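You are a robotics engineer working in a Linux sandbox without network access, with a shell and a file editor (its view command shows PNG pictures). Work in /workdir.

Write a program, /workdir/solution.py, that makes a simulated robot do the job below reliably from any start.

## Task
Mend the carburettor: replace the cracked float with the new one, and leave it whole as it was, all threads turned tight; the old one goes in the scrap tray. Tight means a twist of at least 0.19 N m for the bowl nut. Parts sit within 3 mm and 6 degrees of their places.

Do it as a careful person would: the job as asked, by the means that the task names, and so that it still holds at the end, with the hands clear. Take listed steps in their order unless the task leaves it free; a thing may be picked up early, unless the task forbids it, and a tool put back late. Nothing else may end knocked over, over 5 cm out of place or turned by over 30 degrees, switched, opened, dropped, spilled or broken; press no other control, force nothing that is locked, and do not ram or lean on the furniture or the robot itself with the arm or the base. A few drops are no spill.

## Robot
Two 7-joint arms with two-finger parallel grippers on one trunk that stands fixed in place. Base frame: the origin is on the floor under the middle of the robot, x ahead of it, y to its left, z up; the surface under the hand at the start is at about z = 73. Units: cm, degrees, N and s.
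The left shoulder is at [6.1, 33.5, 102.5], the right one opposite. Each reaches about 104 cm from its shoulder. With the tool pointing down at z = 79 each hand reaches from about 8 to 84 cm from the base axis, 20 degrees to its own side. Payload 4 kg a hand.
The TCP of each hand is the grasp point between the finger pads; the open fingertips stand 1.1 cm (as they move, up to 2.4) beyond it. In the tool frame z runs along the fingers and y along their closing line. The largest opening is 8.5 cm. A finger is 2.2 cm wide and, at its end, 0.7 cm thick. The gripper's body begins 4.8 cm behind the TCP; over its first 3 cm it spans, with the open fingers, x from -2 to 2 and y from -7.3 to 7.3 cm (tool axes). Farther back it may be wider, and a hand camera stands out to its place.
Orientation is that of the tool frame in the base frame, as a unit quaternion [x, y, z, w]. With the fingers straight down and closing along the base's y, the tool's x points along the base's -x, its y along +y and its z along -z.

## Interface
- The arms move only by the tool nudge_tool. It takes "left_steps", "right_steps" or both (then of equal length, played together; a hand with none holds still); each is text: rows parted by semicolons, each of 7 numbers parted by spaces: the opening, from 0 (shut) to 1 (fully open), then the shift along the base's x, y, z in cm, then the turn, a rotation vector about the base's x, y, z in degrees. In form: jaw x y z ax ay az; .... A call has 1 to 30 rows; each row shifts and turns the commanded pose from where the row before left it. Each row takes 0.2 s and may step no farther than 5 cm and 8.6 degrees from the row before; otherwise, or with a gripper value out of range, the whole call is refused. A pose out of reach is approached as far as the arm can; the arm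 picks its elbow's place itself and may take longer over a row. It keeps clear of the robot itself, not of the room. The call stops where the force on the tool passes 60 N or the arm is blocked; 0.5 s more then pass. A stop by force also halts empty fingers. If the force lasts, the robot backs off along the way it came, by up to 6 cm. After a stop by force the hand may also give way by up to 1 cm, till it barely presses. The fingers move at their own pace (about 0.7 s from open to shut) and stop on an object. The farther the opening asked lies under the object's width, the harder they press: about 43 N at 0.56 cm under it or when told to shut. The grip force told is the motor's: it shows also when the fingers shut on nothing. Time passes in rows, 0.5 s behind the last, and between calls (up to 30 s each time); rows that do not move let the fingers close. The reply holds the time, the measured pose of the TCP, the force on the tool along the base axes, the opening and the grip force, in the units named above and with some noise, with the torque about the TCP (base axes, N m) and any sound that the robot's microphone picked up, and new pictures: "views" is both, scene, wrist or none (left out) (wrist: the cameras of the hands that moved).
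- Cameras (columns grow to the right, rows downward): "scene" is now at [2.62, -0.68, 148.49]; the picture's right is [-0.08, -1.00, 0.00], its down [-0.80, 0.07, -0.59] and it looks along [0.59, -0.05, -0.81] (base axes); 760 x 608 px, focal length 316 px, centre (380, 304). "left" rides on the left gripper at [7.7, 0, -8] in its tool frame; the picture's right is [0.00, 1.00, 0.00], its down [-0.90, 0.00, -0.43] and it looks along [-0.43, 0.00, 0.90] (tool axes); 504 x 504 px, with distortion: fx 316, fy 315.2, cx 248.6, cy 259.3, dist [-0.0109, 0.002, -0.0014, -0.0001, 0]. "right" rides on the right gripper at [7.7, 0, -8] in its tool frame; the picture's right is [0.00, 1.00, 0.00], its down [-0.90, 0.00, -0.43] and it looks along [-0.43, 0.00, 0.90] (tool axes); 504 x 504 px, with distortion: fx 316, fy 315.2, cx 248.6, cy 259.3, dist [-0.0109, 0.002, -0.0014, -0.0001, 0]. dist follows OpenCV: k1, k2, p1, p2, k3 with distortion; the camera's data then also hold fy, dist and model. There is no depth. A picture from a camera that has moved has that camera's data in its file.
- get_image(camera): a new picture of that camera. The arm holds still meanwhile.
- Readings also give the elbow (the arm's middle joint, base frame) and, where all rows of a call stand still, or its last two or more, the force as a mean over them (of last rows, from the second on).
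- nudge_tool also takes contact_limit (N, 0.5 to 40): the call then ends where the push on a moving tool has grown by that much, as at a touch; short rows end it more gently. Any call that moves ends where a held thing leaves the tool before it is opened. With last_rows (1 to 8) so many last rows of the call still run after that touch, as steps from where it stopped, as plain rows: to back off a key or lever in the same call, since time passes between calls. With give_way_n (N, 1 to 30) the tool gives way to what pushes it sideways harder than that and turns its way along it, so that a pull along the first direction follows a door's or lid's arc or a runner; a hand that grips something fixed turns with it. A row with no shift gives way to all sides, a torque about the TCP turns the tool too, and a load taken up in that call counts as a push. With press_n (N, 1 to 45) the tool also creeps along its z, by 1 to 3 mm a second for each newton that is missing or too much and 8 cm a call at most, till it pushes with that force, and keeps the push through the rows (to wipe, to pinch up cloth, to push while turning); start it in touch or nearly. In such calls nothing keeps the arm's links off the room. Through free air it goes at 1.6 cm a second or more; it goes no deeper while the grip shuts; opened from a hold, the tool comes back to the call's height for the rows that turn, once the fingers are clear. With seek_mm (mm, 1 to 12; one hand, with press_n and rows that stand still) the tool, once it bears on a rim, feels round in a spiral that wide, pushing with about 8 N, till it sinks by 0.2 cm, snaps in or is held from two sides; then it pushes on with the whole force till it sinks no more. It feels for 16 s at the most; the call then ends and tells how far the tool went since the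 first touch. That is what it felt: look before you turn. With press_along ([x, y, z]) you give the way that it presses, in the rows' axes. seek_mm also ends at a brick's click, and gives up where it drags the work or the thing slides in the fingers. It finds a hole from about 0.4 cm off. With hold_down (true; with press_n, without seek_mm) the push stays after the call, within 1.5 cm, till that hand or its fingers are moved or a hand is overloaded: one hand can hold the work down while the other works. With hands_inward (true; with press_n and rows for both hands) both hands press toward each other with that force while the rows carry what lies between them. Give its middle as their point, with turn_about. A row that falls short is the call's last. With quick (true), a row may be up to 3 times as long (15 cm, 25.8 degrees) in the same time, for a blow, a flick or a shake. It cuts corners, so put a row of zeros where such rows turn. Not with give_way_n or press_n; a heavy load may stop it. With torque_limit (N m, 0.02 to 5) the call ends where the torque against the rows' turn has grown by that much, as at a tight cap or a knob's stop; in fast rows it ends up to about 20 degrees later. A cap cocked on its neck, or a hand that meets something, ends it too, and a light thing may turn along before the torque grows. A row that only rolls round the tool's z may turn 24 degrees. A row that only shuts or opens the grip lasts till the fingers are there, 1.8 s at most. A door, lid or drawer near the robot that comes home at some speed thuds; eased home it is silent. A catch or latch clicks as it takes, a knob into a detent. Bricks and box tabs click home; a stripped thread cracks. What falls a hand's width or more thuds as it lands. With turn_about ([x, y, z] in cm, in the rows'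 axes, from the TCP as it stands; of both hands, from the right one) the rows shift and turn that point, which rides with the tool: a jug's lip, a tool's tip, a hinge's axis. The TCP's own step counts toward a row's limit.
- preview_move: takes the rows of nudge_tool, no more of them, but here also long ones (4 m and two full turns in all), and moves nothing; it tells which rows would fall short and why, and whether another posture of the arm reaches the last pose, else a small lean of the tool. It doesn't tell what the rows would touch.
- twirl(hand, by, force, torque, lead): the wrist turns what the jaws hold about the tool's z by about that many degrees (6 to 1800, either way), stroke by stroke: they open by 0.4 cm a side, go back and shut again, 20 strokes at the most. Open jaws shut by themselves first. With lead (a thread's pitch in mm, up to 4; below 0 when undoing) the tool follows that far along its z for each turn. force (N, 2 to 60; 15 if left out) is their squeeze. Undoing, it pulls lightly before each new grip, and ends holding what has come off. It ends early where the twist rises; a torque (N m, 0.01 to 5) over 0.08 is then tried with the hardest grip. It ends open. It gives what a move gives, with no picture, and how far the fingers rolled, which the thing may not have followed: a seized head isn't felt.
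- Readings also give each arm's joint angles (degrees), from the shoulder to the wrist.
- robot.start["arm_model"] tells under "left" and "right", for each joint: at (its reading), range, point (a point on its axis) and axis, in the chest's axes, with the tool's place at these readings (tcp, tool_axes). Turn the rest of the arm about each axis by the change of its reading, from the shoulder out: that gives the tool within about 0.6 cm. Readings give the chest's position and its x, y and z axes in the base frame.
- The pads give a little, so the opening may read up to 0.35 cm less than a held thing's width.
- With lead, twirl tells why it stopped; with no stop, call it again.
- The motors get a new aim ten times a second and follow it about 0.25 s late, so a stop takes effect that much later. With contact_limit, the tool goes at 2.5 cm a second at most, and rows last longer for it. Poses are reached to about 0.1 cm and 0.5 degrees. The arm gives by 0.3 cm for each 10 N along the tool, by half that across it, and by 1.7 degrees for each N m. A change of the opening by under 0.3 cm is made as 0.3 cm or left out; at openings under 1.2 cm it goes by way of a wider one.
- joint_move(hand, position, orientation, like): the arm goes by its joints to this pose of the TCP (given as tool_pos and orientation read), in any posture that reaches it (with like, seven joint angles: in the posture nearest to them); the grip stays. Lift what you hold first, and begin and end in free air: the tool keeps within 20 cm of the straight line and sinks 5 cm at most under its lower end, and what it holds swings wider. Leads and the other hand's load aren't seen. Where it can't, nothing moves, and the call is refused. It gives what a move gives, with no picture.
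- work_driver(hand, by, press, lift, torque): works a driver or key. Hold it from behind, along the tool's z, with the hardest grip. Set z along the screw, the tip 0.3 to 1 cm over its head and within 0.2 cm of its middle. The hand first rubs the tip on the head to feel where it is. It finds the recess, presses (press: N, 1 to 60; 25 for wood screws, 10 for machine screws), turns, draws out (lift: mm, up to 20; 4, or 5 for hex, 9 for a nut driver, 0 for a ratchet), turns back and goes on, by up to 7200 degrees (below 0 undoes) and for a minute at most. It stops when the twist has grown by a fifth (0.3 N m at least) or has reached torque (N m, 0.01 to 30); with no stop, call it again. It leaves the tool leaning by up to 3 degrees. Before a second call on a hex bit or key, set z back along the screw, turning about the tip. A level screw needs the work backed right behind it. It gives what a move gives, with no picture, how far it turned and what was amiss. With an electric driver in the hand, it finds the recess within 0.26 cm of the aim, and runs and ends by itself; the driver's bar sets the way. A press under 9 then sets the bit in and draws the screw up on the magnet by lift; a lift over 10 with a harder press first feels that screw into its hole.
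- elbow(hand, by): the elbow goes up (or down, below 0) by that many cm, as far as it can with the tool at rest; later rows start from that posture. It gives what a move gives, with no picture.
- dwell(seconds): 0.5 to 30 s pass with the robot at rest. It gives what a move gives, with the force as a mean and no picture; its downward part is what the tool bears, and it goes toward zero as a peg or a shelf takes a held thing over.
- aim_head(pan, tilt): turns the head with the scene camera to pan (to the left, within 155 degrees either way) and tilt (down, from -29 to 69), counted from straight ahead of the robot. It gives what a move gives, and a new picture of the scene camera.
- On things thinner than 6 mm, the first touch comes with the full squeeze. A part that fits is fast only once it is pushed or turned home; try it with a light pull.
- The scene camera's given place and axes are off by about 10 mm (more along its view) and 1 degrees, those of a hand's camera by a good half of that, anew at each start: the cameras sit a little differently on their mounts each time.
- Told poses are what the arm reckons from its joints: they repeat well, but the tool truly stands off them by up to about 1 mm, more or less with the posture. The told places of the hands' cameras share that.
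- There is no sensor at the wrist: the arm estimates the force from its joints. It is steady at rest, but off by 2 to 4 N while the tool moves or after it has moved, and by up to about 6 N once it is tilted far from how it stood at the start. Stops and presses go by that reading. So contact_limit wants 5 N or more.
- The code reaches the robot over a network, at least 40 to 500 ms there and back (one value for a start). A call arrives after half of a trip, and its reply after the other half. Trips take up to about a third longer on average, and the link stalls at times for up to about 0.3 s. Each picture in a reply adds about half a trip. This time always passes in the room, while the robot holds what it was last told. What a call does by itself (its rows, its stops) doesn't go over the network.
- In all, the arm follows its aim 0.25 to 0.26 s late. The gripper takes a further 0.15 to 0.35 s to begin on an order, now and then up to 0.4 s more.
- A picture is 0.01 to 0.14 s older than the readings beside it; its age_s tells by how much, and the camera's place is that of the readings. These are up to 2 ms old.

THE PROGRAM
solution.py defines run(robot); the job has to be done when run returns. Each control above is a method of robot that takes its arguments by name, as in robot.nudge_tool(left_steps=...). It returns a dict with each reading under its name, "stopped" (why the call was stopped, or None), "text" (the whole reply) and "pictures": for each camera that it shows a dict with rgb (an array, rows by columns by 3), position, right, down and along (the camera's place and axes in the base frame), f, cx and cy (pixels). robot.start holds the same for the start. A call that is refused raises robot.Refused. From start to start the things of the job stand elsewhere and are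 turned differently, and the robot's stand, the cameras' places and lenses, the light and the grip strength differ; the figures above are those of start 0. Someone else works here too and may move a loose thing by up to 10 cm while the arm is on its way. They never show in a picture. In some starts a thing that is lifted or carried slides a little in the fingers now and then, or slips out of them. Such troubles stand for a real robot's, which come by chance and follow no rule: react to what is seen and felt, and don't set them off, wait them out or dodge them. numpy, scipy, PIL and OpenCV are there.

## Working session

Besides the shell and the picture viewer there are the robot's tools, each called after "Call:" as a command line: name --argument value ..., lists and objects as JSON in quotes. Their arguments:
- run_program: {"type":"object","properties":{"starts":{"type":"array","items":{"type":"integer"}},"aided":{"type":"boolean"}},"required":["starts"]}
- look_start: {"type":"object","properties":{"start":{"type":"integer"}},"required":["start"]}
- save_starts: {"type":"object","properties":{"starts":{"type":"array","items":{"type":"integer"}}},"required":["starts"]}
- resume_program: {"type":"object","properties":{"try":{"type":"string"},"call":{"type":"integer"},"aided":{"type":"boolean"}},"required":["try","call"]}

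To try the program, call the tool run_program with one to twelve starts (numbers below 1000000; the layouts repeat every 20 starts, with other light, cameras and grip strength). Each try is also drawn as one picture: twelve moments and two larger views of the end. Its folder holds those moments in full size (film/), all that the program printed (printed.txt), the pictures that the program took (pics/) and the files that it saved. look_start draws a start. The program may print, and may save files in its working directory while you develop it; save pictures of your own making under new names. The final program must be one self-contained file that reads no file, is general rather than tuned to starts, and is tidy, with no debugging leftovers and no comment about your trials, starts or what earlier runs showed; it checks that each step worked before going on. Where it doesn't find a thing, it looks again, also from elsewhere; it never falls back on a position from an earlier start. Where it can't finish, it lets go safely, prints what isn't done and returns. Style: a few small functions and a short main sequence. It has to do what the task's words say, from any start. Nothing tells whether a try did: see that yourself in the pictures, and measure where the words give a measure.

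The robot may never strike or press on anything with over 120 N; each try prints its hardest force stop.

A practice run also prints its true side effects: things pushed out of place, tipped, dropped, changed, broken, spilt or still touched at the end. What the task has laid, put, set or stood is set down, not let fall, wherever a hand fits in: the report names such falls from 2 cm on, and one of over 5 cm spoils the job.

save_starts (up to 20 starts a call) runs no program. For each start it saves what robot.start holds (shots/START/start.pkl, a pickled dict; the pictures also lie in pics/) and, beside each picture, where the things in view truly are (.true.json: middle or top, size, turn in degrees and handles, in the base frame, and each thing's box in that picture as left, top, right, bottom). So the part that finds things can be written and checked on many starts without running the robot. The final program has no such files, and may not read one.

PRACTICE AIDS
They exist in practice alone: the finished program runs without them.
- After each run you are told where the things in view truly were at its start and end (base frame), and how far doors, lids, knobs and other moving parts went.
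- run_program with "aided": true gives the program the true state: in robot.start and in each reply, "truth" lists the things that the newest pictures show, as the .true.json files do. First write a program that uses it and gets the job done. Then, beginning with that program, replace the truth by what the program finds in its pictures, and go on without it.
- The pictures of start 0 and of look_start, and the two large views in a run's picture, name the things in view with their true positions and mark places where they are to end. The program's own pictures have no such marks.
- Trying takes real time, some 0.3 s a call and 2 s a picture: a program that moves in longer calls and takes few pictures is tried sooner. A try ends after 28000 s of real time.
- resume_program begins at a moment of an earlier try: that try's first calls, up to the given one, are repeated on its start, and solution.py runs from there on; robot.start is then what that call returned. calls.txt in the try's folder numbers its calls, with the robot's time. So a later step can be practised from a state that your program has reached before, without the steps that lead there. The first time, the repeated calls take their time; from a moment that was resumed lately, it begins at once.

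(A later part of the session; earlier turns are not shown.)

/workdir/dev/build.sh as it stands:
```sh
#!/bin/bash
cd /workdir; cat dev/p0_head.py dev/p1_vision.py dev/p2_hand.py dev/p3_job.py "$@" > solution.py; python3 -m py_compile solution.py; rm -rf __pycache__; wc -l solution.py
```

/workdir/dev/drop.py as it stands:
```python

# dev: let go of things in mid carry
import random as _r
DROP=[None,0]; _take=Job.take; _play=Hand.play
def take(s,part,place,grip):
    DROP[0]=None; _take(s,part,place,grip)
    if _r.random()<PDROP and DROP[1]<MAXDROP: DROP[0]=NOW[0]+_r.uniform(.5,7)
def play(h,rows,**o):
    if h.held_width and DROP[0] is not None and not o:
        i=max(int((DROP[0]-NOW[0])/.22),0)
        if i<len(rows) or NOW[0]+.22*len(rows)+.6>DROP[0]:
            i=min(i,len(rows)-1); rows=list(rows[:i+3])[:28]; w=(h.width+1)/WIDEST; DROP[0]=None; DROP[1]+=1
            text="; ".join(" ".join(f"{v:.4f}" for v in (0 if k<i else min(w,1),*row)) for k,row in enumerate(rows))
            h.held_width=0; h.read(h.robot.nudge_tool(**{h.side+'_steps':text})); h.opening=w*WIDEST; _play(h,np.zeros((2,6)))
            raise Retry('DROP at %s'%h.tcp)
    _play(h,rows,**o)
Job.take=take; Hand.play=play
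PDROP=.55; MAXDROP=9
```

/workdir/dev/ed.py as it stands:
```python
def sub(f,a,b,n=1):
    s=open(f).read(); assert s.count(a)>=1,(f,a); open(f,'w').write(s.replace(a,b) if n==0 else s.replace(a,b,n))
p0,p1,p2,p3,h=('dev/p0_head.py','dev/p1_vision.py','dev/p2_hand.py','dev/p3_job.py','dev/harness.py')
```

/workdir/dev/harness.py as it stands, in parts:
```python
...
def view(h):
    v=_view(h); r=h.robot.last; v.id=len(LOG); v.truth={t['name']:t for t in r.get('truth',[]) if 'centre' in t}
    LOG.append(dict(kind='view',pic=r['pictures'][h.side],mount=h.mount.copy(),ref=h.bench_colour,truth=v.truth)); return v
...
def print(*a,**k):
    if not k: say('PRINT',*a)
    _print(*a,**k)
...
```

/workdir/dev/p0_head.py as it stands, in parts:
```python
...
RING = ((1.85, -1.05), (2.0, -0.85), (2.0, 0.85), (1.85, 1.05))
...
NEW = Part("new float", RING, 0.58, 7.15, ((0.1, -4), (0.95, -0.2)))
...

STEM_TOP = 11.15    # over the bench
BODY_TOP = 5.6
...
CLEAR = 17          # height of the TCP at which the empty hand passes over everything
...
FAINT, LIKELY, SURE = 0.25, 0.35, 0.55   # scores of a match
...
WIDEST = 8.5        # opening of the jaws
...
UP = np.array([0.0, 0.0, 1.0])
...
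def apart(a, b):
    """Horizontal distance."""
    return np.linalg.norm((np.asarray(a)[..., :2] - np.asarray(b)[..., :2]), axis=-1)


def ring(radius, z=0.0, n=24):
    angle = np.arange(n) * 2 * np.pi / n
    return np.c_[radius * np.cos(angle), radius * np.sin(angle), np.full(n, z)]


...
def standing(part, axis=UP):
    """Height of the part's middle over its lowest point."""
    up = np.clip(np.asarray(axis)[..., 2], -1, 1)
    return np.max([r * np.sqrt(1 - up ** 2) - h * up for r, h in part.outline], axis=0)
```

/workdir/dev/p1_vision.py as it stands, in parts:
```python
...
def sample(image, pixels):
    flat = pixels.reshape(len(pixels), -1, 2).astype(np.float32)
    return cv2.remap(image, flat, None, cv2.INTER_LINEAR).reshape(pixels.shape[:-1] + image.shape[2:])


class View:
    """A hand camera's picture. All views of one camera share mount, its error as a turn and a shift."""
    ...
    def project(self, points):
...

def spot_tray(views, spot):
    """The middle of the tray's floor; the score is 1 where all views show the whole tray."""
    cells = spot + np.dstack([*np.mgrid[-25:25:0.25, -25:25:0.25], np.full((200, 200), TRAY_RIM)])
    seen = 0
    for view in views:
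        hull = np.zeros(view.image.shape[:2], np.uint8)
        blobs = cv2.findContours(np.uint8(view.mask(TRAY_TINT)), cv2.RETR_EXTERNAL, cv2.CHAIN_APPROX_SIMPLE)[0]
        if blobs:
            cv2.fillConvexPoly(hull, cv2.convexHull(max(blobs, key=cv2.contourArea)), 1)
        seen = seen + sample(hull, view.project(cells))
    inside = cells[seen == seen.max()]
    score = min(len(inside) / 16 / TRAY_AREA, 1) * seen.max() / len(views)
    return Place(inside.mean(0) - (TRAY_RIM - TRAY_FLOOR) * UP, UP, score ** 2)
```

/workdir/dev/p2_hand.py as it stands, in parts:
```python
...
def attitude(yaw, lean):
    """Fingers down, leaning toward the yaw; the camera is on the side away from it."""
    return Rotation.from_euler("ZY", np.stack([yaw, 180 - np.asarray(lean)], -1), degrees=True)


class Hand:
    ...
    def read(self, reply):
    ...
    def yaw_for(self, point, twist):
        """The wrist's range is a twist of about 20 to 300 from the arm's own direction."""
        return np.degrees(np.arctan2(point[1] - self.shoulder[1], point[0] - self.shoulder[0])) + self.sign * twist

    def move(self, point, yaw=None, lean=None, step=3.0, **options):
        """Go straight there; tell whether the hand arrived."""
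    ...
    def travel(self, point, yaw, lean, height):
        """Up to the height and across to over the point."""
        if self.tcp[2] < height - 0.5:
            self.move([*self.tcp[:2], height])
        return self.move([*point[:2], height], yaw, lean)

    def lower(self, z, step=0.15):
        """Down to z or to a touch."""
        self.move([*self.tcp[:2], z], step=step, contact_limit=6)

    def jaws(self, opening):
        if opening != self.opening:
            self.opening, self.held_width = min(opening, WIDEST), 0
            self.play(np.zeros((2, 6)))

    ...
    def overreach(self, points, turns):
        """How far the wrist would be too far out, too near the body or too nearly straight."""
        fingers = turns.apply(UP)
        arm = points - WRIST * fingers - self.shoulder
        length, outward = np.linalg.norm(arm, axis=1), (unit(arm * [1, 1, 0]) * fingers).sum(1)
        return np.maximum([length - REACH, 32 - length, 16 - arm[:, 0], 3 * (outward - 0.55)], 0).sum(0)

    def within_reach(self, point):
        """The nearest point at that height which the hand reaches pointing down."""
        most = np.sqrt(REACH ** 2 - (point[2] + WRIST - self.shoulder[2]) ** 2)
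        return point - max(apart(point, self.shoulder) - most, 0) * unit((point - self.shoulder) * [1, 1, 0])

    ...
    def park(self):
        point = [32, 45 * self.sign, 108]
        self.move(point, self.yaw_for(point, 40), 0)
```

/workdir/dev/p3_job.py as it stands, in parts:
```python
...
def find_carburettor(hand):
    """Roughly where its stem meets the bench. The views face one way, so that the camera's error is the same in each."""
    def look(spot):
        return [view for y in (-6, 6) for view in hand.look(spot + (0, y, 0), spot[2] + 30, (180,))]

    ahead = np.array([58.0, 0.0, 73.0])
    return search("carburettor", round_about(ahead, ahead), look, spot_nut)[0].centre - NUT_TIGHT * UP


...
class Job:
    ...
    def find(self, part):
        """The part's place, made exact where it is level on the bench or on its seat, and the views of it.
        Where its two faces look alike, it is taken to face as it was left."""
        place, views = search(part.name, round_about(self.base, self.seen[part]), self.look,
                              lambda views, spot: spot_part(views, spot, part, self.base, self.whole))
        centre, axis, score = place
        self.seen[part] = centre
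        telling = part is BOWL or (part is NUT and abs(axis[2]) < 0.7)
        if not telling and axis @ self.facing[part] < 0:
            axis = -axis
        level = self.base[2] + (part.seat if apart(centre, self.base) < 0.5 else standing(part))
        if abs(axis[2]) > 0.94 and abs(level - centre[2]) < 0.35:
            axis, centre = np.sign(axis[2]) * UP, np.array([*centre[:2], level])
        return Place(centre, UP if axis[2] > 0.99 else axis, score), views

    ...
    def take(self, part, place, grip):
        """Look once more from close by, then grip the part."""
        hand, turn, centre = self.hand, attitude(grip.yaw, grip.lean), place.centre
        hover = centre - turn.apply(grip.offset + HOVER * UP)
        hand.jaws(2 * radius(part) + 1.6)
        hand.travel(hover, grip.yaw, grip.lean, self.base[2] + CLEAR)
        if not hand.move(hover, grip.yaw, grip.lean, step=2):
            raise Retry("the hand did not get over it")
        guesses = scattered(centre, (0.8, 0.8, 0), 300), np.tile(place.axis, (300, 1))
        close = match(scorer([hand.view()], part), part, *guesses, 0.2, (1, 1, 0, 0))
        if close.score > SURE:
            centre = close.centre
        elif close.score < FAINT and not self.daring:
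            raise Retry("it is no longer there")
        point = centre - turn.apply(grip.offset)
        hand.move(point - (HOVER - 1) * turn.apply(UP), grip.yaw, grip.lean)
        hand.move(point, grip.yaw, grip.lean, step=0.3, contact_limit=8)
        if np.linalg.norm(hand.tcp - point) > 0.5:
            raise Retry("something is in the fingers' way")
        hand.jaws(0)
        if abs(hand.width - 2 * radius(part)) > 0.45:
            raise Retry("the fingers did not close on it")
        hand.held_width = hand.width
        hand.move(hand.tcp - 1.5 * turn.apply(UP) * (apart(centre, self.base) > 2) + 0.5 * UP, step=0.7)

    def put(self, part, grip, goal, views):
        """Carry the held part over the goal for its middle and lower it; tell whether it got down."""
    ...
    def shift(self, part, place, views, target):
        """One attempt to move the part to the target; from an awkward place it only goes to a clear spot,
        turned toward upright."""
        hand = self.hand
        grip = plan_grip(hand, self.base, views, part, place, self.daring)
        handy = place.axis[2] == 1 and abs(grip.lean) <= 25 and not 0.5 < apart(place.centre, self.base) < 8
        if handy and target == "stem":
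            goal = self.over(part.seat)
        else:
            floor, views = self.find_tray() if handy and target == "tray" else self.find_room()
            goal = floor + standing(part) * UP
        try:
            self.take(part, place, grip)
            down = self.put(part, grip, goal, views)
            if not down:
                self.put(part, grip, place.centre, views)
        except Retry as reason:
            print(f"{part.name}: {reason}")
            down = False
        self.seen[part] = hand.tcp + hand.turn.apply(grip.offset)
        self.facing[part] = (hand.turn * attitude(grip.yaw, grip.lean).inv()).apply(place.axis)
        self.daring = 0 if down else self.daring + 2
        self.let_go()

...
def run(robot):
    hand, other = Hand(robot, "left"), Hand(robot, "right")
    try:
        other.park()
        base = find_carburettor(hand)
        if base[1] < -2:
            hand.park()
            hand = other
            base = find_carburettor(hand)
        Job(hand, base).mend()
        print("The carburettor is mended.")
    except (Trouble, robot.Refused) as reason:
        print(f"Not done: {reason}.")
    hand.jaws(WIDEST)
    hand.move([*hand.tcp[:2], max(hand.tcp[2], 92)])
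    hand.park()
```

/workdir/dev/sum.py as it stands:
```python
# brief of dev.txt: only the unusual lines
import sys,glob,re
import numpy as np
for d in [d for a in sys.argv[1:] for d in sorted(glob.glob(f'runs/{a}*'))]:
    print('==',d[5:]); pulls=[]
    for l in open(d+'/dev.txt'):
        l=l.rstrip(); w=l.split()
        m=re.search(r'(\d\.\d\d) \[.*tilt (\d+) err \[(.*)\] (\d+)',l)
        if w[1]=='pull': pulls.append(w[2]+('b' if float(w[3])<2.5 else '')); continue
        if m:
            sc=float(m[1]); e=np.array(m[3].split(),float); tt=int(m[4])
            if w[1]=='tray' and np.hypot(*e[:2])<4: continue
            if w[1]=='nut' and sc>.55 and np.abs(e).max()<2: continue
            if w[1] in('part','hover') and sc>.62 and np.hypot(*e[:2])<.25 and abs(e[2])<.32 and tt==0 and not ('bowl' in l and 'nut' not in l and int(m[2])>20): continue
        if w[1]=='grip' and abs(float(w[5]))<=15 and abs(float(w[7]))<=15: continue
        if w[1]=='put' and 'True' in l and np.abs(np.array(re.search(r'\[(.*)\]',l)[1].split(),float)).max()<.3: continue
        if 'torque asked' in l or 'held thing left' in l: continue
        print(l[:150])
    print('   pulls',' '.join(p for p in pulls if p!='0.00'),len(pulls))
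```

```bash
cd /workdir; cat /tmp/faces3.py; cat dev/show.py; ls /tmp/*.py
```

```text
for f in ('p0_head','p1_vision','show'): exec(open(f'dev/{f}.py').read())
tiles=[]; D=[]
for d in sorted(glob.glob('runs/032*')):
    log=pickle.load(open(d+'/log.pkl','rb')); base=next(e['base'] for e in log if e['kind']=='measure')
    P=[e for e in log if e['kind']=='part' and e['place'][2]>.7 and abs(e['place'][1][2])>.94]
    first=max(P[:2],key=lambda e:e['place'][2] if np.hypot(*(e['place'][0]-P[0]['place'][0])[:2])<1 else 0)
    for e in (first,P[-2]):
        for i in e['ids']:
            v=View(log[i]['pic'],e['mount'],log[i]['ref']); c=e['place'][0].copy(); c[2]=base[2]+2.1
            g=np.mgrid[-1:1:110j,-1:1:110j]*1.3
            im=cv2.remap(log[i]['pic']['rgb'],v.project(c+np.dstack([g[0],g[1],0*g[0]])).astype('float32'),None,cv2.INTER_CUBIC)
            cv2.putText(im,d[14:],(3,14),0,.45,(255,0,255),1); tiles.append(im)
show(tiles,12)
import pickle,glob,time,sys
np.set_printoptions(precision=2,suppress=True,linewidth=200)
PARTS={p.name:p for p in (NUT,BOWL,BAFFLE,OLD,NEW)}
def draw(v,rgb,part,pl,size=230,g=.7,zoom=1.0):
    c,a=pl.centre[None],pl.axis[None]; px=silhouettes(v,part,c,a)[0]
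    f=np.sign((v.eye-c[0])@a[0]); hp=v.project(placed(ring(part.hole,part.outline[-1][1],12),c,a*f))[0]
    m=(px.max(0)+px.min(0))/2; r=max(max(np.ptp(px,axis=0))*.8,30)*zoom
    k=size/(2*r); M=np.array([[k,0,size/2-k*m[0]],[0,k,size/2-k*m[1]]])
    im=cv2.warpAffine(((rgb/255.)**g*255).astype('uint8'),M,(size,size),flags=cv2.INTER_CUBIC)
    for p in np.vstack([px,hp]): cv2.circle(im,tuple(np.round(M@[*p,1]).astype(int)),1,(255,0,255),-1)
    cv2.putText(im,'%s %.2f'%(part.name[:7],pl.score),(3,14),0,.45,(255,255,255),1)
    return im
def show(tiles,cols=8,f='/tmp/m.png'):
    tiles=tiles+[tiles[0]*0]*(-len(tiles)%cols)
    cv2.imwrite(f,np.vstack([np.hstack(tiles[i:i+cols]) for i in range(0,len(tiles),cols)])[...,::-1])
/tmp/faces.py
/tmp/faces2.py
/tmp/faces3.py
```

```bash
cd /workdir; cat > /tmp/l.py <<'E'
import pickle,glob,numpy as np
np.set_printoptions(precision=2,suppress=True)
for d in sorted(glob.glob('runs/032*'))+['runs/030_start7']:
    log=pickle.load(open(d+'/log.pkl','rb'))
    print(d,[(k,round(float(e['place'][2]),2),e['truth']['tilt'] if e['truth'] else None, int(e['place'][0][0])) for k,e in enumerate(log) if e['kind']=='part' and e['name']=='new float' and e['place'][2]>.5])
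E
python3 /tmp/l.py
```

```text
runs/032_start10 [(17, 0.79, 0, 77), (21, 0.94, 0, 77), (36, 0.53, 0, 77), (40, 0.94, 0, 77), (55, 0.54, 0, 77), (59, 0.94, 0, 77), (74, 0.55, 0, 77), (78, 0.94, 0, 77), (85, 0.91, 0, 77), (89, 0.94, 0, 77), (96, 0.92, 0, 77), (100, 0.94, 0, 77), (107, 0.94, 0, 77), (111, 0.94, 0, 77)]
runs/032_start12 [(23, 0.92, 0, 59), (27, 0.94, 0, 59), (36, 0.94, 90, 41), (45, 0.95, 180, 43), (49, 0.95, 180, 43), (53, 0.94, 180, 43)]
runs/032_start13 [(43, 0.96, 0, 35), (52, 0.95, 0, 37), (56, 0.95, 0, 37), (65, 0.94, 90, 41), (74, 0.94, 180, 42), (78, 0.94, 180, 42), (82, 0.94, 180, 42)]
runs/032_start14 [(17, 0.94, 0, 54), (21, 0.95, 0, 54), (30, 0.94, 90, 46), (39, 0.95, None, 47), (43, 0.95, None, 47), (47, 0.95, None, 47)]
runs/032_start15 [(22, 0.95, 0, 45), (26, 0.96, 0, 45), (35, 0.95, 90, 41), (44, 0.95, 180, 43), (48, 0.95, 180, 43), (52, 0.95, 180, 43)]
runs/032_start16 [(17, 0.9, 0, 72), (21, 0.95, 0, 72), (30, 0.94, 90, 46), (39, 0.95, 180, 48), (43, 0.95, 180, 48), (47, 0.95, 180, 48)]
runs/032_start17 [(34, 0.95, 0, 40), (38, 0.94, 0, 40), (47, 0.95, 90, 46), (56, 0.94, None, 46), (60, 0.95, None, 46), (64, 0.95, None, 46)]
runs/032_start18 [(23, 0.96, 0, 73), (27, 0.95, 0, 73), (34, 0.96, 0, 73), (43, 0.95, 90, 46), (52, 0.95, 180, 47), (56, 0.95, 180, 47), (60, 0.95, 180, 47)]
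runs/032_start19 [(14, 0.88, 0, 48), (18, 0.96, 0, 48), (27, 0.95, 90, 45), (36, 0.94, None, 46), (40, 0.94, None, 46), (44, 0.95, None, 46)]
runs/032_start4 [(23, 0.72, 0, 68), (27, 0.92, 0, 68), (36, 0.93, 90, 41), (45, 0.93, 180, 42), (49, 0.94, 180, 42), (53, 0.94, 180, 42)]
runs/030_start7 [(9, 0.95, 0, 42), (18, 0.94, 90, 39), (27, 0.95, None, 43), (36, 0.95, 180, 39), (40, 0.95, 180, 39), (46, 0.9, None, 59)]
```

```bash
cd /workdir; python3 /tmp/faces3.py
```

```text
(no output)
```

View /tmp/m.png

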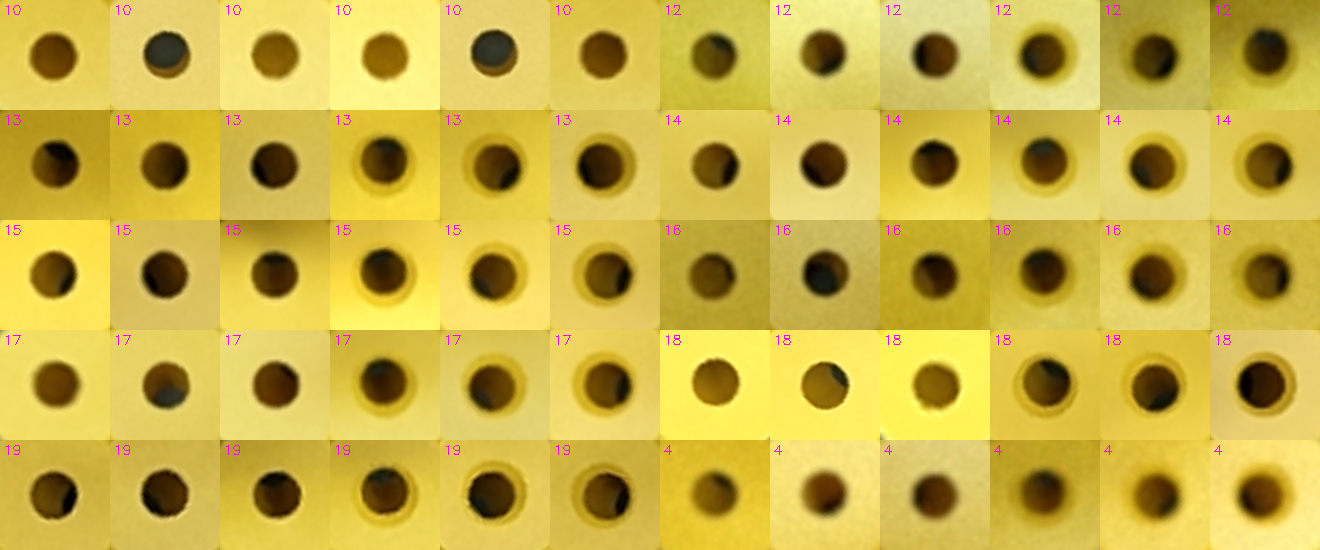

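```bash
cd /workdir; cat > /tmp/f4.py <<'E'
for f in ('p0_head','p1_vision','show'): exec(open(f'dev/{f}.py').read())
R=np.array([.62,.68,.74,.8,.86,.92,1.0,1.1,1.2])
out={0:[],1:[]}
for d in sorted(glob.glob('runs/032*')):
    log=pickle.load(open(d+'/log.pkl','rb')); base=next(e['base'] for e in log if e['kind']=='measure')
    P=[e for e in log if e['kind']=='part' and e['place'][2]>.85 and abs(e['place'][1][2])>.94]
    c0=P[0]['place'][0]; side=[e for e in log if e['kind']=='part' and e['place'][2]>.85 and abs(e['place'][1][2])<.5]
    ks=log.index(side[0]) if False else min([k for k,e in enumerate(log) if any(e is s for s in side)]+[9999])
    for k,e in enumerate(log):
        if not any(e is p for p in P): continue
        inv=int(k>ks)
        V=[View(log[i]['pic'],e['mount'],log[i]['ref']) for i in e['ids']]
        c=e['place'][0].copy(); c[2]=base[2]+2.1
        prof=np.array([sample(v.image,v.project(c+np.array([ring(r) for r in R]))) for v in V]) # view,r,ang,ch
        m=prof.mean(2); m=m-m[:,6:7]
        out[inv].append((d[14:],m.mean(0)))
for inv in (0,1):
    print('inv',inv)
    for n,m in out[inv]: print(n.ljust(3),'b',m[:6,1],'L',m[:6,2]/.35)
E
python3 /tmp/f4.py | awk 'NR==1||/inv/||!s[$1 f]++{print} /inv 1/{f=1}'
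```

```text
inv 0
10  b [-0.06  0.    0.01  0.    0.   -0.  ] L [-0.15 -0.03 -0.    0.    0.   -0.  ]
12  b [-0.05 -0.01  0.    0.   -0.   -0.  ] L [-0.18 -0.07 -0.02 -0.01 -0.   -0.  ]
13  b [ 0.11  0.13  0.07  0.02  0.   -0.  ] L [-0.13  0.    0.02  0.01 -0.   -0.  ]
14  b [-0.05 -0.    0.    0.    0.    0.  ] L [-0.15 -0.04 -0.01  0.    0.    0.  ]
15  b [-0.01  0.03  0.02  0.01  0.    0.  ] L [-0.14 -0.02  0.    0.    0.    0.  ]
16  b [-0.06 -0.01  0.    0.01  0.    0.  ] L [-0.13 -0.03  0.    0.01  0.01  0.01]
17  b [-0.01  0.03  0.02  0.01  0.    0.  ] L [-0.15 -0.03  0.    0.    0.    0.  ]
18  b [-0.04  0.02  0.02  0.01  0.    0.  ] L [-0.15 -0.03 -0.    0.    0.    0.  ]
19  b [-0.11 -0.03 -0.   -0.01 -0.01 -0.01] L [-0.09  0.05  0.1   0.09  0.06  0.02]
4   b [0.01 0.04 0.04 0.03 0.02 0.01] L [-0.14 -0.04  0.    0.01  0.01  0.  ]
inv 1
12  b [-0.49 -0.37 -0.25 -0.15 -0.07 -0.02] L [-0.46 -0.3  -0.19 -0.1  -0.04 -0.01]
13  b [-0.58 -0.45 -0.3  -0.16 -0.06 -0.02] L [-0.6  -0.39 -0.23 -0.11 -0.04 -0.01]
14  b [-0.59 -0.45 -0.31 -0.17 -0.07 -0.02] L [-0.51 -0.32 -0.19 -0.1  -0.04 -0.01]
15  b [-0.55 -0.41 -0.27 -0.14 -0.06 -0.02] L [-0.55 -0.34 -0.2  -0.09 -0.03 -0.01]
16  b [-0.57 -0.42 -0.28 -0.16 -0.07 -0.02] L [-0.51 -0.32 -0.2  -0.1  -0.04 -0.01]
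17  b [-0.63 -0.47 -0.32 -0.18 -0.08 -0.03] L [-0.56 -0.36 -0.22 -0.11 -0.04 -0.01]
18  b [-0.52 -0.42 -0.29 -0.16 -0.06 -0.02] L [-0.59 -0.37 -0.22 -0.11 -0.03 -0.01]
19  b [-0.49 -0.4  -0.31 -0.19 -0.08 -0.02] L [-0.52 -0.33 -0.21 -0.11 -0.04 -0.01]
4   b [-0.52 -0.36 -0.23 -0.13 -0.07 -0.03] L [-0.47 -0.3  -0.18 -0.09 -0.04 -0.01]
```

```bash
cd /workdir; grep -n "grip\|PRINT\|stop" runs/032_start10/dev.txt | cut -c1-220 | head -20; grep -n "grip\|PRINT\|stop" runs/032_start18/dev.txt | cut -c1-220| head; sed -n 24,44p runs/032_start10/calls.log | cut -c1-330
```

```text
7:  94 grip twist 50 lean 35 up -145 [0.57 0.   1.55]
8: 115 PRINT new float: the hand did not get over it
13: 167 grip twist 50 lean 35 up -145 [0.57 0.   1.55]
14: 187 PRINT new float: the hand did not get over it
19: 241 grip twist 50 lean 35 up -145 [0.57 0.   1.55]
20: 262 PRINT new float: the hand did not get over it
25: 316 grip twist 40 lean 30 up -150 [0.5  0.   1.55]
26: 338 PRINT new float: the hand did not get over it
29: 365 grip twist 40 lean 30 up -150 [0.5  0.   1.55]
30: 387 PRINT new float: the hand did not get over it
33: 414 grip twist 50 lean 35 up -145 [0.57 0.   1.55]
34: 438 PRINT new float: the hand did not get over it
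37: 465 PRINT The carburettor is mended.
9: 114 grip twist 210 lean -40 up 140 [-0.64 -0.    1.55]
10: 136 PRINT new float: the hand did not get over it
12: 154 grip twist 60 lean 35 up -145 [0.57 0.   1.55]
16: 210 grip twist 130 lean 35 up -57 [0.57 0.   1.55]
22: 288 PRINT The carburettor is mended.
39 90 nudge 16 j8.50 [  -0.71   -1.77    0.08    0.06   -0.11 -119.69] {} -> [68.59  6.42 90.09] yaw 147 z [0. 0.] w 8.51 F [-0.4, 0.3, 1.4] T [-0.02, -0.08, 0.23] q7 11.9 
41 94 nudge 17 j8.50 [  -0.53   -1.03   -0.1    -0.23    0.13 -120.37] {} -> [68.12  5.39 89.98] yaw 27 z [-0.    0.01] w 8.51 F [-1.2, 0.2, 0.8] T [-0.06, -0.1, 0.13] q7 126.5 
43 99 nudge 8 j8.50 [-21.96  -0.84   0.01  -0.33  -0.07 -10.68] {} -> [46.08  4.46 90.  ] yaw 16 z [ 0.   -0.01] w 8.51 F [-0.7, 0.1, 0.9] T [-0.08, 0.0, 0.09] q7 121.0 
45 103 nudge 17 j8.50 [  3.44  -0.75  -0.01   0.28   0.13 120.18] {} -> [49.55  3.83 90.  ] yaw 136 z [-0.   -0.01] w 8.51 F [-0.9, 0.1, 0.5] T [-0.04, -0.07, 0.27] q7 18.9 
47 107 nudge 16 j8.50 [ -0.98   3.21  -0.01   0.35  -0.25 119.46] {} -> [48.55  6.97 89.97] yaw -104 z [0. 0.] w 8.51 F [-0.8, -0.9, 1.4] T [0.14, -0.07, 0.36] q7 -80.8 
49 109 nudge 2 j5.60 [0. 0. 0. 0. 0. 0.] {} -> [48.56  7.   89.98] yaw -104 z [0. 0.] w 5.64 F [-0.8, -0.7, 1.3] T [0.12, -0.1, 0.35] q7 -80.7 
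50 113 nudge 30 j5.60 [  25.73   -5.43    0.01    9.51   13.57 -221.53] {} -> [61.49  4.35 90.01] yaw 144 z [-0.23  0.17] w 5.64 F [-1.6, 0.9, 0.3] T [-0.06, -0.07, 0.22] q7 9.9 
51 114 nudge 1 j5.60 [ 0.86 -0.18  0.    0.58 -0.98 -7.38] {} -> [61.67  4.26 89.94] yaw 143 z [-0.23  0.18] w 5.64 F [-1.9, 0.5, 0.7] T [-0.24, -0.27, 0.13] q7 10.9 
52 115 nudge 16 j5.60 [  13.47   -2.87  -10.61   14.94   -1.16 -115.77] {} -> [61.67  4.27 89.94] yaw 142 z [-0.22  0.18] w 5.64 F [-1.8, 0.4, 0.9] T [-0.24, -0.2, 0.13] q7 11.5 
53 116 nudge 2 j6.64 [0. 0. 0. 0. 0. 0.] {} -> [61.67  4.27 89.95] yaw 142 z [-0.22  0.18] w 6.63 F [-1.8, 0.5, 1.0] T [-0.24, -0.18, 0.15] q7 11.4 
54 117 nudge 1 j6.64 [ 0.    0.    0.   -0.34  0.26  0.  ] {} -> [61.67  4.27 89.95] yaw 142 z [-0.22  0.18] w 6.63 F [-1.9, 0.6, 0.9] T [-0.27, -0.2, 0.12] q7 11.4 
55 118 nudge 2 j8.50 [0. 0. 0. 0. 0. 0.] {} -> [61.68  4.3  89.83] yaw 142 z [-0.22  0.18] w 8.51 F [-1.4, -0.5, 0.6] T [-0.06, -0.24, 0.05] q7 11.8 
56 122 nudge 17 j8.50 [  -1.77   -0.84    0.16  -13.89    2.03 -119.86] {} -> [60.02  3.47 90.  ] yaw 22 z [0. 0.] w 8.51 F [-0.4, 0.1, 1.5] T [-0.1, -0.06, 0.26] q7 127.9 
58 126 nudge 17 j8.50 [  3.32  -0.48  -0.01  -0.31  -0.07 120.35] {} -> [63.37  2.96 90.04] yaw 143 z [ 0. -0.] w 8.51 F [-1.5, -0.2, 1.7] T [0.07, -0.25, 0.17] q7 18.3 
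60 130 nudge 16 j8.50 [ -1.34   3.24  -0.05   0.01   0.07 119.45] {} -> [62.11  6.11 90.08] yaw -98 z [-0. -0.] w 8.51 F [0.5, 0.2, 1.7] T [-0.11, 0.06, 0.34] q7 -87.6 
62 134 nudge 5 j8.50 [-14.52   0.92  -0.09   0.16  -0.02  -6.69] {} -> [47.58  7.05 90.  ] yaw -105 z [-0. -0.] w 8.51 F [0.0, 0.0, 1.4] T [-0.06, 0.01, 0.2] q7 -80.2 
64 138 nudge 17 j8.50 [   0.93   -3.36   -0.01   -0.     -0.28 -120.18] {} -> [48.47  3.65 89.95] yaw 135 z [ 0. -0.] w 8.51 F [0.5, 0.2, 0.9] T [0.02, 0.05, 0.11] q7 18.9 
66 142 nudge 16 j8.50 [  -3.31    0.92    0.04    0.11    0.02 -119.95] {} -> [45.11  4.66 89.99] yaw 15 z [0. 0.] w 8.51 F [-0.4, -1.1, 0.9] T [0.07, 0.09, 0.29] q7 121.1 
68 147 nudge 7 j8.50 [ 14.11 -13.67   0.    -0.01   0.11  -2.62] {} -> [59.26 -9.07 89.95] yaw 13 z [-0.01  0.01] w 8.51 F [-1.2, -0.3, 0.9] T [0.02, -0.2, 0.13] q7 125.3 
70 151 nudge 16 j8.50 [  0.66   0.96   0.04  -0.12  -0.18 119.7 ] {} -> [59.9  -8.08 89.92] yaw 132 z [0. 0.] w 8.51 F [-1.1, -0.4, 1.2] T [0.17, -0.09, 0.13] q7 12.0 
72 155 nudge 17 j8.50 [  1.27   1.64   0.07  -0.07   0.04 120.2 ] {} -> [61.11 -6.42 89.98] yaw -108 z [-0. -0.] w 8.51 F [-0.6, 0.0, 1.4] T [-0.07, -0.18, 0.1] q7 -100.2 
```

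```bash
cd /workdir; cp -r dev /tmp/dev_before_$(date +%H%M); python3 - <<'E'
exec(open('dev/ed.py').read())
sub(p1,'''def spot_tray(views, spot):''','''def shows_underside(views, centre):
    """Whether the level float has the chamfer round its hole, a deeper yellow than its flat face, on top."""
    rings = centre + np.array([ring(r, RING[-1][1]) for r in (0.72, 1.05)])
    chamfer, face = np.mean([sample(view.image, view.project(rings))[..., 1] for view in views], (0, 2))
    return chamfer < face - 0.13


def spot_tray(views, spot):''')
sub(p2,'''        """Up to the height and across to over the point."""
        if self.tcp[2] < height - 0.5:
            self.move([*self.tcp[:2], height])
        return self.move([*point[:2], height], yaw, lean)
''','''        """Up to the height and across to over the point; pointing down, if leaning would overreach on the way."""
        if self.tcp[2] < height - 0.5:
            self.move([*self.tcp[:2], height])
        goal = np.array([*point[:2], height])
        way = np.linspace([*self.tcp, self.yaw, self.lean], [*goal, yaw, lean], 20)
        strain = self.overreach(way[:, :3], attitude(way[:, 3], way[:, 4]))
        if strain.max() > max(strain[0], strain[-1]) + 0.3:
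            self.move(self.within_reach(self.tcp), lean=0)
            self.move(self.within_reach(goal), yaw)
        return self.move(goal, yaw, lean)
''')
sub(p3,'''        level = self.base[2] + (part.seat if apart(centre, self.base) < 0.5 else standing(part))
        if abs(axis[2]) > 0.94 and abs(level - centre[2]) < 0.35:
            axis, centre = np.sign(axis[2]) * UP, np.array([*centre[:2], level])
''','''        on_stem = apart(centre, self.base) < 0.5
        level = self.base[2] + (part.seat if on_stem else standing(part))
        if abs(axis[2]) > 0.94 and abs(level - centre[2]) < 0.35:
            axis, centre = np.sign(axis[2]) * UP, np.array([*centre[:2], level])
            if part is NEW and not on_stem:
                axis = -UP if shows_underside(views, centre) else UP
''')
sub(p3,'''        if close.score > SURE:
            centre = close.centre
''','''        if close.score > SURE and (abs(place.axis[2]) == 1 or apart(close.centre, centre) > 0.8):
            centre = close.centre
''')
sub(p3,'''            if not down:
                self.put(part, grip, place.centre, views)
''','''            if not down and not self.put(part, grip, place.centre, views):
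                hand.lower(self.base[2])
''')
sub(p3,'''        print(f"Not done: {reason}.")
    hand.jaws(WIDEST)
    hand.move([*hand.tcp[:2], max(hand.tcp[2], 92)])
    hand.park()''','''        print(f"The carburettor is not mended: {reason}.")
    hand.withdraw()''')
sub(p2,'''        self.move(point, self.yaw_for(point, 40), 0)
''','''        self.move(point, self.yaw_for(point, 40), 0)

    def withdraw(self):
        """Set down whatever is held, and get clear."""
        if self.held_width:
            self.held_width = 0
            self.lower(BENCH)
        self.jaws(WIDEST)
        self.move([*self.tcp[:2], max(self.tcp[2], BENCH + CLEAR + 2)])
        self.park()
''')
sub(p3,'ahead = np.array([58.0, 0.0, 73.0])','ahead = np.array([58.0, 0.0, BENCH])')
sub(p0,'STEM_TOP = 11.15    # over the bench','BENCH = 73.0        # roughly, till it has been felt\nSTEM_TOP = 11.15    # over the bench')
E
cat > /tmp/f5.py <<'E'
for f in ('p0_head','p1_vision','show'): exec(open(f'dev/{f}.py').read())
res=[]
for d in sorted(glob.glob('runs/028*')+glob.glob('runs/03[012]*')):
    try: log=pickle.load(open(d+'/log.pkl','rb'))
    except Exception: continue
    for k,e in enumerate(log):
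        if e['kind']=='part' and e['name']=='new float' and e['place'][2]>.5 and abs(e['place'][1][2])>.94 and apart(e['place'][0],e['base'])>3:
            V=[View(log[i]['pic'],e['mount'],log[i]['ref']) for i in e['ids']]
            c=e['place'][0].copy(); c[2]=e['base'][2]+1.05
            rings = c + np.array([ring(r, RING[-1][1]) for r in (0.72, 1.05)])
            a,b=np.mean([sample(view.image, view.project(rings))[..., 1] for view in V], (0, 2))
            res.append((e['truth']['tilt'] if e['truth'] else -1,round(float(a-b),2),round(float(e['place'][2]),2),d[5:],k))
for t in (0,180,-1):
    r=sorted(x[1:] for x in res if x[0]==t); print(t,len(r),r[:3],r[-3:])
E
python3 /tmp/f5.py; dev/build.sh dev/harness.py dev/drop.py
```

```text
0 41 [(-0.09, 0.53, '032_start10', 36), (-0.09, 0.54, '032_start10', 55), (-0.04, 0.55, '032_start10', 74)] [(0.07, 0.96, '032_start19', 18), (0.09, 0.96, '032_start13', 43), (0.1, 0.96, '032_start18', 34)]
180 20 [(-0.36, 0.95, '030_start7', 36), (-0.36, 0.95, '030_start7', 40), (-0.35, 0.94, '032_start13', 74)] [(-0.27, 0.93, '032_start4', 45), (-0.27, 0.94, '032_start4', 53), (-0.22, 0.94, '032_start12', 53)]
-1 13 [(-0.39, 0.95, '032_start17', 60), (-0.38, 0.94, '032_start17', 56), (-0.36, 0.95, '032_start14', 39)] [(-0.03, 0.61, '028_start3', 109), (0.08, 0.96, '031_start8', 85), (0.1, 0.95, '031_start8', 89)]
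858 solution.py
```

Call:
run_program --starts '[9,10,11,12]' --aided true

```text
start 9: the program ran to its end; ended at 1658 s after 620 calls; force stops 0; side effects: none; picture: runs/033_start9/film.png
truly, at the start (base frame, cm): new float middle [69.2, -6.8, 74.0], turned 25.0 degrees; float bowl middle [59.2, -5.0, 80.7], turned -90.0 degrees; bowl nut middle [59.2, -5.0, 83.6], turned -90.0 degrees; scrap tray top [71.2, 7.0, 73.4], turned -90.0 degrees; variator boss middle [56.7, -26.0, 74.9], turned -90.0 degrees; flange nut middle [57.9, 21.0, 74.8], turned -90.0 degrees; stem seal middle [57.9, 25.5, 74.8], turned -90.0 degrees; spring seat middle [57.9, 30.3, 75.2], turned -90.0 degrees; plate slide middle [62.2, -25.8, 73.8], turned -90.0 degrees; outer valve spring middle [63.6, 25.0, 75.9], turned -90.0 degrees; inner valve spring middle [63.6, 30.3, 75.9], turned -90.0 degrees; plate slide middle [66.7, -25.8, 73.8], turned -90.0 degrees; rocker carrier middle [69.5, 23.2, 75.1], turned -90.0 degrees; lapped cylinder head middle [64.0, 41.6, 80.6], turned -90.0 degrees; plate slide middle [71.2, -25.8, 73.8], turned -90.0 degrees
truly, at the end (base frame, cm): new float middle [59.1, -5.0, 80.1], turned 39.0 degrees; float bowl middle [59.2, -4.9, 80.7], turned -54.0 degrees; bowl nut middle [59.2, -5.0, 83.6], turned -121.0 degrees; cracked float middle [70.7, 6.8, 74.4], turned -86.0 degrees; scrap tray top [71.2, 7.0, 73.4], turned -90.0 degrees; roller weight middle [56.7, -50.0, 74.7], turned -90.0 degrees; roller weight middle [56.7, -54.5, 74.7], turned -90.0 degrees; spring seat middle [57.9, 52.7, 75.2], turned -90.0 degrees; roller weight middle [56.7, -59.0, 74.7], turned -90.0 degrees; spring seat middle [57.9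, 30.3, 75.2], turned -90.0 degrees; lapped cylinder head middle [64.0, 41.6, 80.6], turned -90.0 degrees; roller weight middle [61.7, -50.0, 74.7], turned -90.0 degrees; roller holder middle [59.2, -54.5, 73.5], turned -90.0 degrees
new float: DROP at [59.21 -4.89 88.6 ]
jet baffle: it slipped out of the fingers
jet baffle: DROP at [ 48.92 -13.06  80.57]
float bowl: DROP at [47.33  0.87 88.34]
float bowl: DROP at [46.96 -0.41 82.84]
float bowl: it slipped out of the fingers
The carburettor is mended.

start 10: the program ran to its end; ended at 1447 s after 627 calls; force stops 0; side effects: carb float old was dropped, not set down; picture: runs/033_start10/film.png
truly, at the start (base frame, cm): new float middle [78.0, 2.6, 74.0], turned 159.0 degrees; float bowl middle [64.2, 5.0, 80.7], turned -90.0 degrees; bowl nut middle [64.2, 5.0, 83.6], turned -90.0 degrees; scrap tray top [76.2, 17.0, 73.4], turned -90.0 degrees; flange nut middle [62.9, 31.0, 74.8], turned -90.0 degrees; stem seal middle [62.9, 35.5, 74.8], turned -90.0 degrees; spring seat middle [62.9, 40.3, 75.2], turned -90.0 degrees; outer valve spring middle [68.6, 35.0, 75.9], turned -90.0 degrees; inner valve spring middle [68.6, 40.3, 75.9], turned -90.0 degrees; rocker carrier middle [74.5, 33.2, 75.1], turned -90.0 degrees; variator boss middle [61.7, -16.0, 74.9], turned -90.0 degrees; scrap tray middle [76.2, 17.0, 74.2], turned -90.0 degrees; spring retainer middle [74.7, 40.7, 74.8], turned -90.0 degrees; lapped cylinder head middle [69.1, 51.6, 80.6], turned -90.0 degrees; plate slide middle [67.2, -15.9, 73.8], turned -90.0 degrees
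truly, at the end (base frame, cm): float bowl middle [64.2, 5.1, 80.7], turned -70.0 degrees; bowl nut middle [64.2, 5.0, 83.6], turned -117.0 degrees; cracked float middle [77.4, 20.0, 75.4], turned -45.0 degrees; scrap tray top [76.2, 17.0, 73.4], turned -90.0 degrees; roller weight middle [61.7, -44.5, 74.7], turned -90.0 degrees; roller weight middle [61.7, -49.0, 74.7], turned -90.0 degrees; roller weight middle [61.7, -40.0, 74.7], turned -90.0 degrees
cracked float: DROP at [64.14  5.14 87.39]
cracked float: DROP at [64.01  5.19 87.47]
cracked float: DROP at [75.86 17.33 87.42]
new float: DROP at [59.51  5.11 88.7 ]
new float: DROP at [58.01 -2.34 88.75]
new float: DROP at [51.26  2.95 88.78]
new float: DROP at [48.21 -6.78 87.42]
The carburettor is mended.

start 11: the program ran to its end; ended at 1169 s after 436 calls; force stops 0; side effects: none; picture: runs/033_start11/film.png
truly, at the start (base frame, cm): new float middle [60.9, 17.8, 74.0], turned 13.0 degrees; float bowl middle [64.2, 5.0, 80.7], turned -90.0 degrees; bowl nut middle [64.2, 5.0, 83.6], turned -90.0 degrees; scrap tray top [76.2, 17.0, 73.4], turned -90.0 degrees; variator boss middle [61.7, -16.0, 74.9], turned -90.0 degrees; flange nut middle [62.9, 31.0, 74.8], turned -90.0 degrees; stem seal middle [62.9, 35.5, 74.8], turned -90.0 degrees; spring seat middle [62.9, 40.3, 75.2], turned -90.0 degrees; outer valve spring middle [68.6, 35.0, 75.9], turned -90.0 degrees; plate slide middle [67.2, -15.8, 73.8], turned -90.0 degrees; inner valve spring middle [68.6, 40.3, 75.9], turned -90.0 degrees; plate slide middle [71.7, -15.8, 73.8], turned -90.0 degrees; rocker carrier middle [74.5, 33.2, 75.1], turned -90.0 degrees; roller weight middle [61.7, -40.0, 74.7], turned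 -90.0 degrees; lapped cylinder head middle [69.0, 51.6, 80.6], turned -90.0 degrees; spring retainer middle [74.7, 40.7, 74.8], turned -90.0 degrees
truly, at the end (base frame, cm): float bowl middle [64.3, 5.1, 80.7], turned -150.0 degrees; bowl nut middle [64.2, 5.0, 83.6], turned 167.0 degrees; cracked float middle [76.2, 17.1, 74.4], turned 143.0 degrees; scrap tray top [76.2, 17.0, 73.4], turned -90.0 degrees; roller weight middle [61.7, -44.5, 74.7], turned -90.0 degrees; roller weight middle [61.7, -49.0, 74.7], turned -90.0 degrees; roller weight middle [61.7, -40.0, 74.7], turned -90.0 degrees
bowl nut: DROP at [51.27  3.53 87.21]
The carburettor is mended.

start 12: the program ran to its end; ended at 1225 s after 486 calls; force stops 0; side effects: none; picture: runs/033_start12/film.png
truly, at the start (base frame, cm): new float middle [59.0, -15.8, 74.0], turned 1.0 degrees; float bowl middle [54.2, -5.0, 80.7], turned -90.0 degrees; bowl nut middle [54.2, -5.0, 83.6], turned -90.0 degrees; scrap tray top [44.7, -15.4, 73.4], turned -66.0 degrees; flange nut middle [52.9, 21.0, 74.8], turned -90.0 degrees; outer valve spring middle [58.6, 25.0, 75.9], turned -90.0 degrees; stem seal middle [52.9, 25.5, 74.8], turned -90.0 degrees; spring seat middle [52.9, 30.3, 75.2], turned -90.0 degrees; inner valve spring middle [58.6, 30.3, 75.9], turned -90.0 degrees; rocker carrier middle [64.5, 23.2, 75.1], turned -90.0 degrees; spring retainer middle [64.7, 30.7, 74.8], turned -90.0 degrees; lapped cylinder head middle [59.0, 41.6, 80.6], turned -90.0 degrees; variator boss middle [51.7, -26.0, 74.9], turned -90.0 degrees; parts board middle [58.9, 41.5, 74.2], turned -90.0 degrees; plate slide middle [57.2, -25.8, 73.8], turned -90.0 degrees; scrap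 tray middle [44.7, -15.4, 74.2], turned -66.0 degrees
truly, at the end (base frame, cm): new float middle [54.3, -5.0, 80.1], turned 13.0 degrees; float bowl middle [54.3, -4.9, 80.7], turned -158.0 degrees; bowl nut middle [54.2, -5.0, 83.6], turned -159.0 degrees; cracked float middle [44.9, -15.2, 74.4], turned -76.0 degrees; scrap tray top [44.7, -15.4, 73.4], turned -66.0 degrees; roller weight middle [51.7, -50.0, 74.7], turned -90.0 degrees; spring seat middle [52.9, 52.7, 75.2], turned -90.0 degrees; roller weight middle [51.7, -54.5, 74.7], turned -90.0 degrees; lapped cylinder head middle [59.0, 41.6, 80.6], turned -90.0 degrees; roller weight middle [51.7, -59.0, 74.7], turned -90.0 degrees; spring seat middle [52.9, 30.3, 75.2], turned -90.0 degrees; roller weight middle [56.7, -50.0, 74.7], turned -90.0 degrees; roller holder middle [54.2, -54.5, 73.5], turned -90.0 degrees; roller weight middle [56.7, -54.5, 74.7], turned -90.0 degrees; variator boss middle [51.7, -26.0, 74.9], turned -90.0 degrees; stem seal middle [52.9, 25.5, 74.8], turned -90.0 degrees
bowl nut: DROP at [41.08 -3.73 87.25]
float bowl: DROP at [43.43  3.54 88.39]
bowl nut: DROP at [42.77  3.97 88.04]
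bowl nut: DROP at [54.23 -4.98 87.24]
The carburettor is mended.
```

```bash
cd /workdir; python3 dev/sum.py 033 | cut -c1-125
```

```text
== 033_start10
  64 nut top 84.27
  64 measure left [64.11  5.11 72.97] [-0.57 -0.07 -0.02] [-0.1 -0.   1. ]
 481 PRINT cracked float: DROP at [64.14  5.14 87.39]
 530 PRINT cracked float: DROP at [64.01  5.19 87.47]
 579 PRINT cracked float: DROP at [75.86 17.33 87.42]
 596 part 90 cracked float 0.66 [77.31 20.1  75.54] tilt 89 err [-0.09  0.1   0.14] 90
 630 grip twist 160 lean -30 up -30 [-0.5  -0.    1.55]
 663 PRINT new float: DROP at [59.51  5.11 88.7 ]
 680 part 111 new float 0.28 [50.88  4.08 74.13] tilt 118 err [-21.02  17.78  -0.87] 90
 691 part 115 new float 0.26 [51.81  3.22 74.01] tilt 100 err [-20.09  16.92  -0.99] 90
 705 part 119 new float 0.28 [50.88  4.09 73.65] tilt 123 err [-21.02  17.79  -1.35] 90
 718 part 123 new float 0.26 [51.89  3.43 73.88] tilt 91 err [-20.01  17.13  -1.12] 90
 729 part 127 new float 0.25 [51.87  3.9  73.96] tilt 94 err [-20.03  17.6   -1.04] 90
 742 part 131 new float 0.91 [ 71.75 -13.55  75.04] tilt 90 err [-0.15  0.15  0.04] 90
 754 part 135 new float 0.82 [ 71.78 -13.55  74.93] tilt 89 err [-0.12  0.15 -0.07] 90
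 754 grip twist 200 lean -25 up -115 [-0.42 -0.    1.55]
 775 hover 140 new float 0.94 [ 71.79 -13.51  75.04] tilt 90 err [-0.11  0.19  0.04] 90
 788 PRINT new float: DROP at [58.01 -2.34 88.75]
 806 part 144 new float 0.94 [60.8  -3.83 74.24] tilt 2 err [-0.1   0.07  0.24] 180
 806 grip twist 70 lean 35 up -145 [0.57 0.   1.55]
 824 hover 149 new float 0.68 [60.67 -3.9  74.02] tilt 180 err [-0.23  0.    0.02] 180
 838 PRINT new float: DROP at [51.26  2.95 88.78]
 884 PRINT new float: DROP at [48.21 -6.78 87.42]
 997    stop nudge_tool stopped in row 2 (left hand): it sank and bears again, or is held from two sides; the commanded pose 
1412 nut top 84.28
1426 part 203 cracked float 0.66 [77.31 20.03 75.56] tilt 88 err [-0.09  0.03  0.16] 90
1441 PRINT The carburettor is mended.
   pulls 0.01 0.16 0.31 0.00b 13
== 033_start11
  70 nut top 84.26
  70 measure left [64.22  5.11 72.96] [-0.11 -0.3   0.41] [-0.26 -0.   -0.  ]
 285 PRINT bowl nut: DROP at [51.27  3.53 87.21]
 547 put cracked float True miss [ 0.04 -0.04  0.38] lean 10
1131 nut top 84.30
1163 PRINT The carburettor is mended.
   pulls 0.24 0.25 -0.01b 13
== 033_start12
  87 nut top 84.24
  87 measure right [54.24 -5.   72.94] [-0.42 -0.02 -0.38] [ 0.05 -0.41  0.75]
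 295 PRINT bowl nut: DROP at [41.08 -3.73 87.25]
 312 part 32 bowl nut 0.92 [41.49 -2.86 74.39] tilt 87 err [ 0.09 -0.06 -0.01] 90
 615    stop nudge_tool stopped in row 2 (right hand): it sank and bears again, or is held from two sides; the commanded pose
 761 PRINT float bowl: DROP at [43.43  3.54 88.39]
 848 part 124 bowl nut 0.92 [41.51 -2.83 74.45] tilt 88 err [ 0.11 -0.03  0.05] 90
 848 grip twist 180 lean 35 up -53 [0.57 0.   1.67]
 871 hover 129 bowl nut 0.89 [41.6  -2.76 74.45] tilt 88 err [0.2  0.04 0.05] 90
 885 PRINT bowl nut: DROP at [42.77  3.97 88.04]
 927 PRINT bowl nut: DROP at [54.23 -4.98 87.24]
1188 nut top 84.25
1220 PRINT The carburettor is mended.
   pulls 0.01 0.25 0.32 0.00b 0.01 13
== 033_start9
  99 nut top 84.24
  99 measure right [59.11 -5.02 72.94] [-0.36  0.35 -0.44] [-0.18  0.36 -0.23]
 604 put cracked float True miss [-0.02 -0.06  0.51] lean -15
 702 PRINT new float: DROP at [59.21 -4.89 88.6 ]
 722 part 98 new float 0.76 [62.36 10.6  74.56] tilt 32 err [-0.04 -0.    0.56] 0
 834 PRINT jet baffle: it slipped out of the fingers
 899 PRINT jet baffle: DROP at [ 48.92 -13.06  80.57]
1046 PRINT float bowl: DROP at [47.33  0.87 88.34]
1066 part 143 float bowl 0.43 [33.18  1.36 75.9 ] tilt 92 err [0.08 0.06 0.2 ] 90
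1082 part 147 float bowl 0.61 [33.16  1.68 75.86] tilt 79 err [0.06 0.38 0.16] 90
1082 grip twist 160 lean 25 up -54 [0.42 0.   1.32]
1107 hover 152 float bowl 0.52 [33.2   1.78 75.86] tilt 79 err [0.1  0.48 0.16] 90
1126 PRINT float bowl: DROP at [46.96 -0.41 82.84]
1149 part 156 float bowl 0.76 [52.86 -1.63 75.69] tilt 90 err [-0.04 -0.03 -0.01] 90
1163 part 160 float bowl 0.75 [52.9  -1.61 75.65] tilt 89 err [-0.   -0.01 -0.05] 90
1163 grip twist 80 lean 35 up -55 [0.57 0.   1.32]
1184 hover 165 float bowl 0.66 [52.88 -1.68 75.69] tilt 90 err [-0.02 -0.08 -0.01] 90
1199 PRINT float bowl: it slipped out of the fingers
1617 nut top 84.26
1651 PRINT The carburettor is mended.
   pulls 0.01 0.16 0.29 0.00b 13
```

```bash
cd /workdir; dev/build.sh dev/harness.py
```

```text
840 solution.py
```

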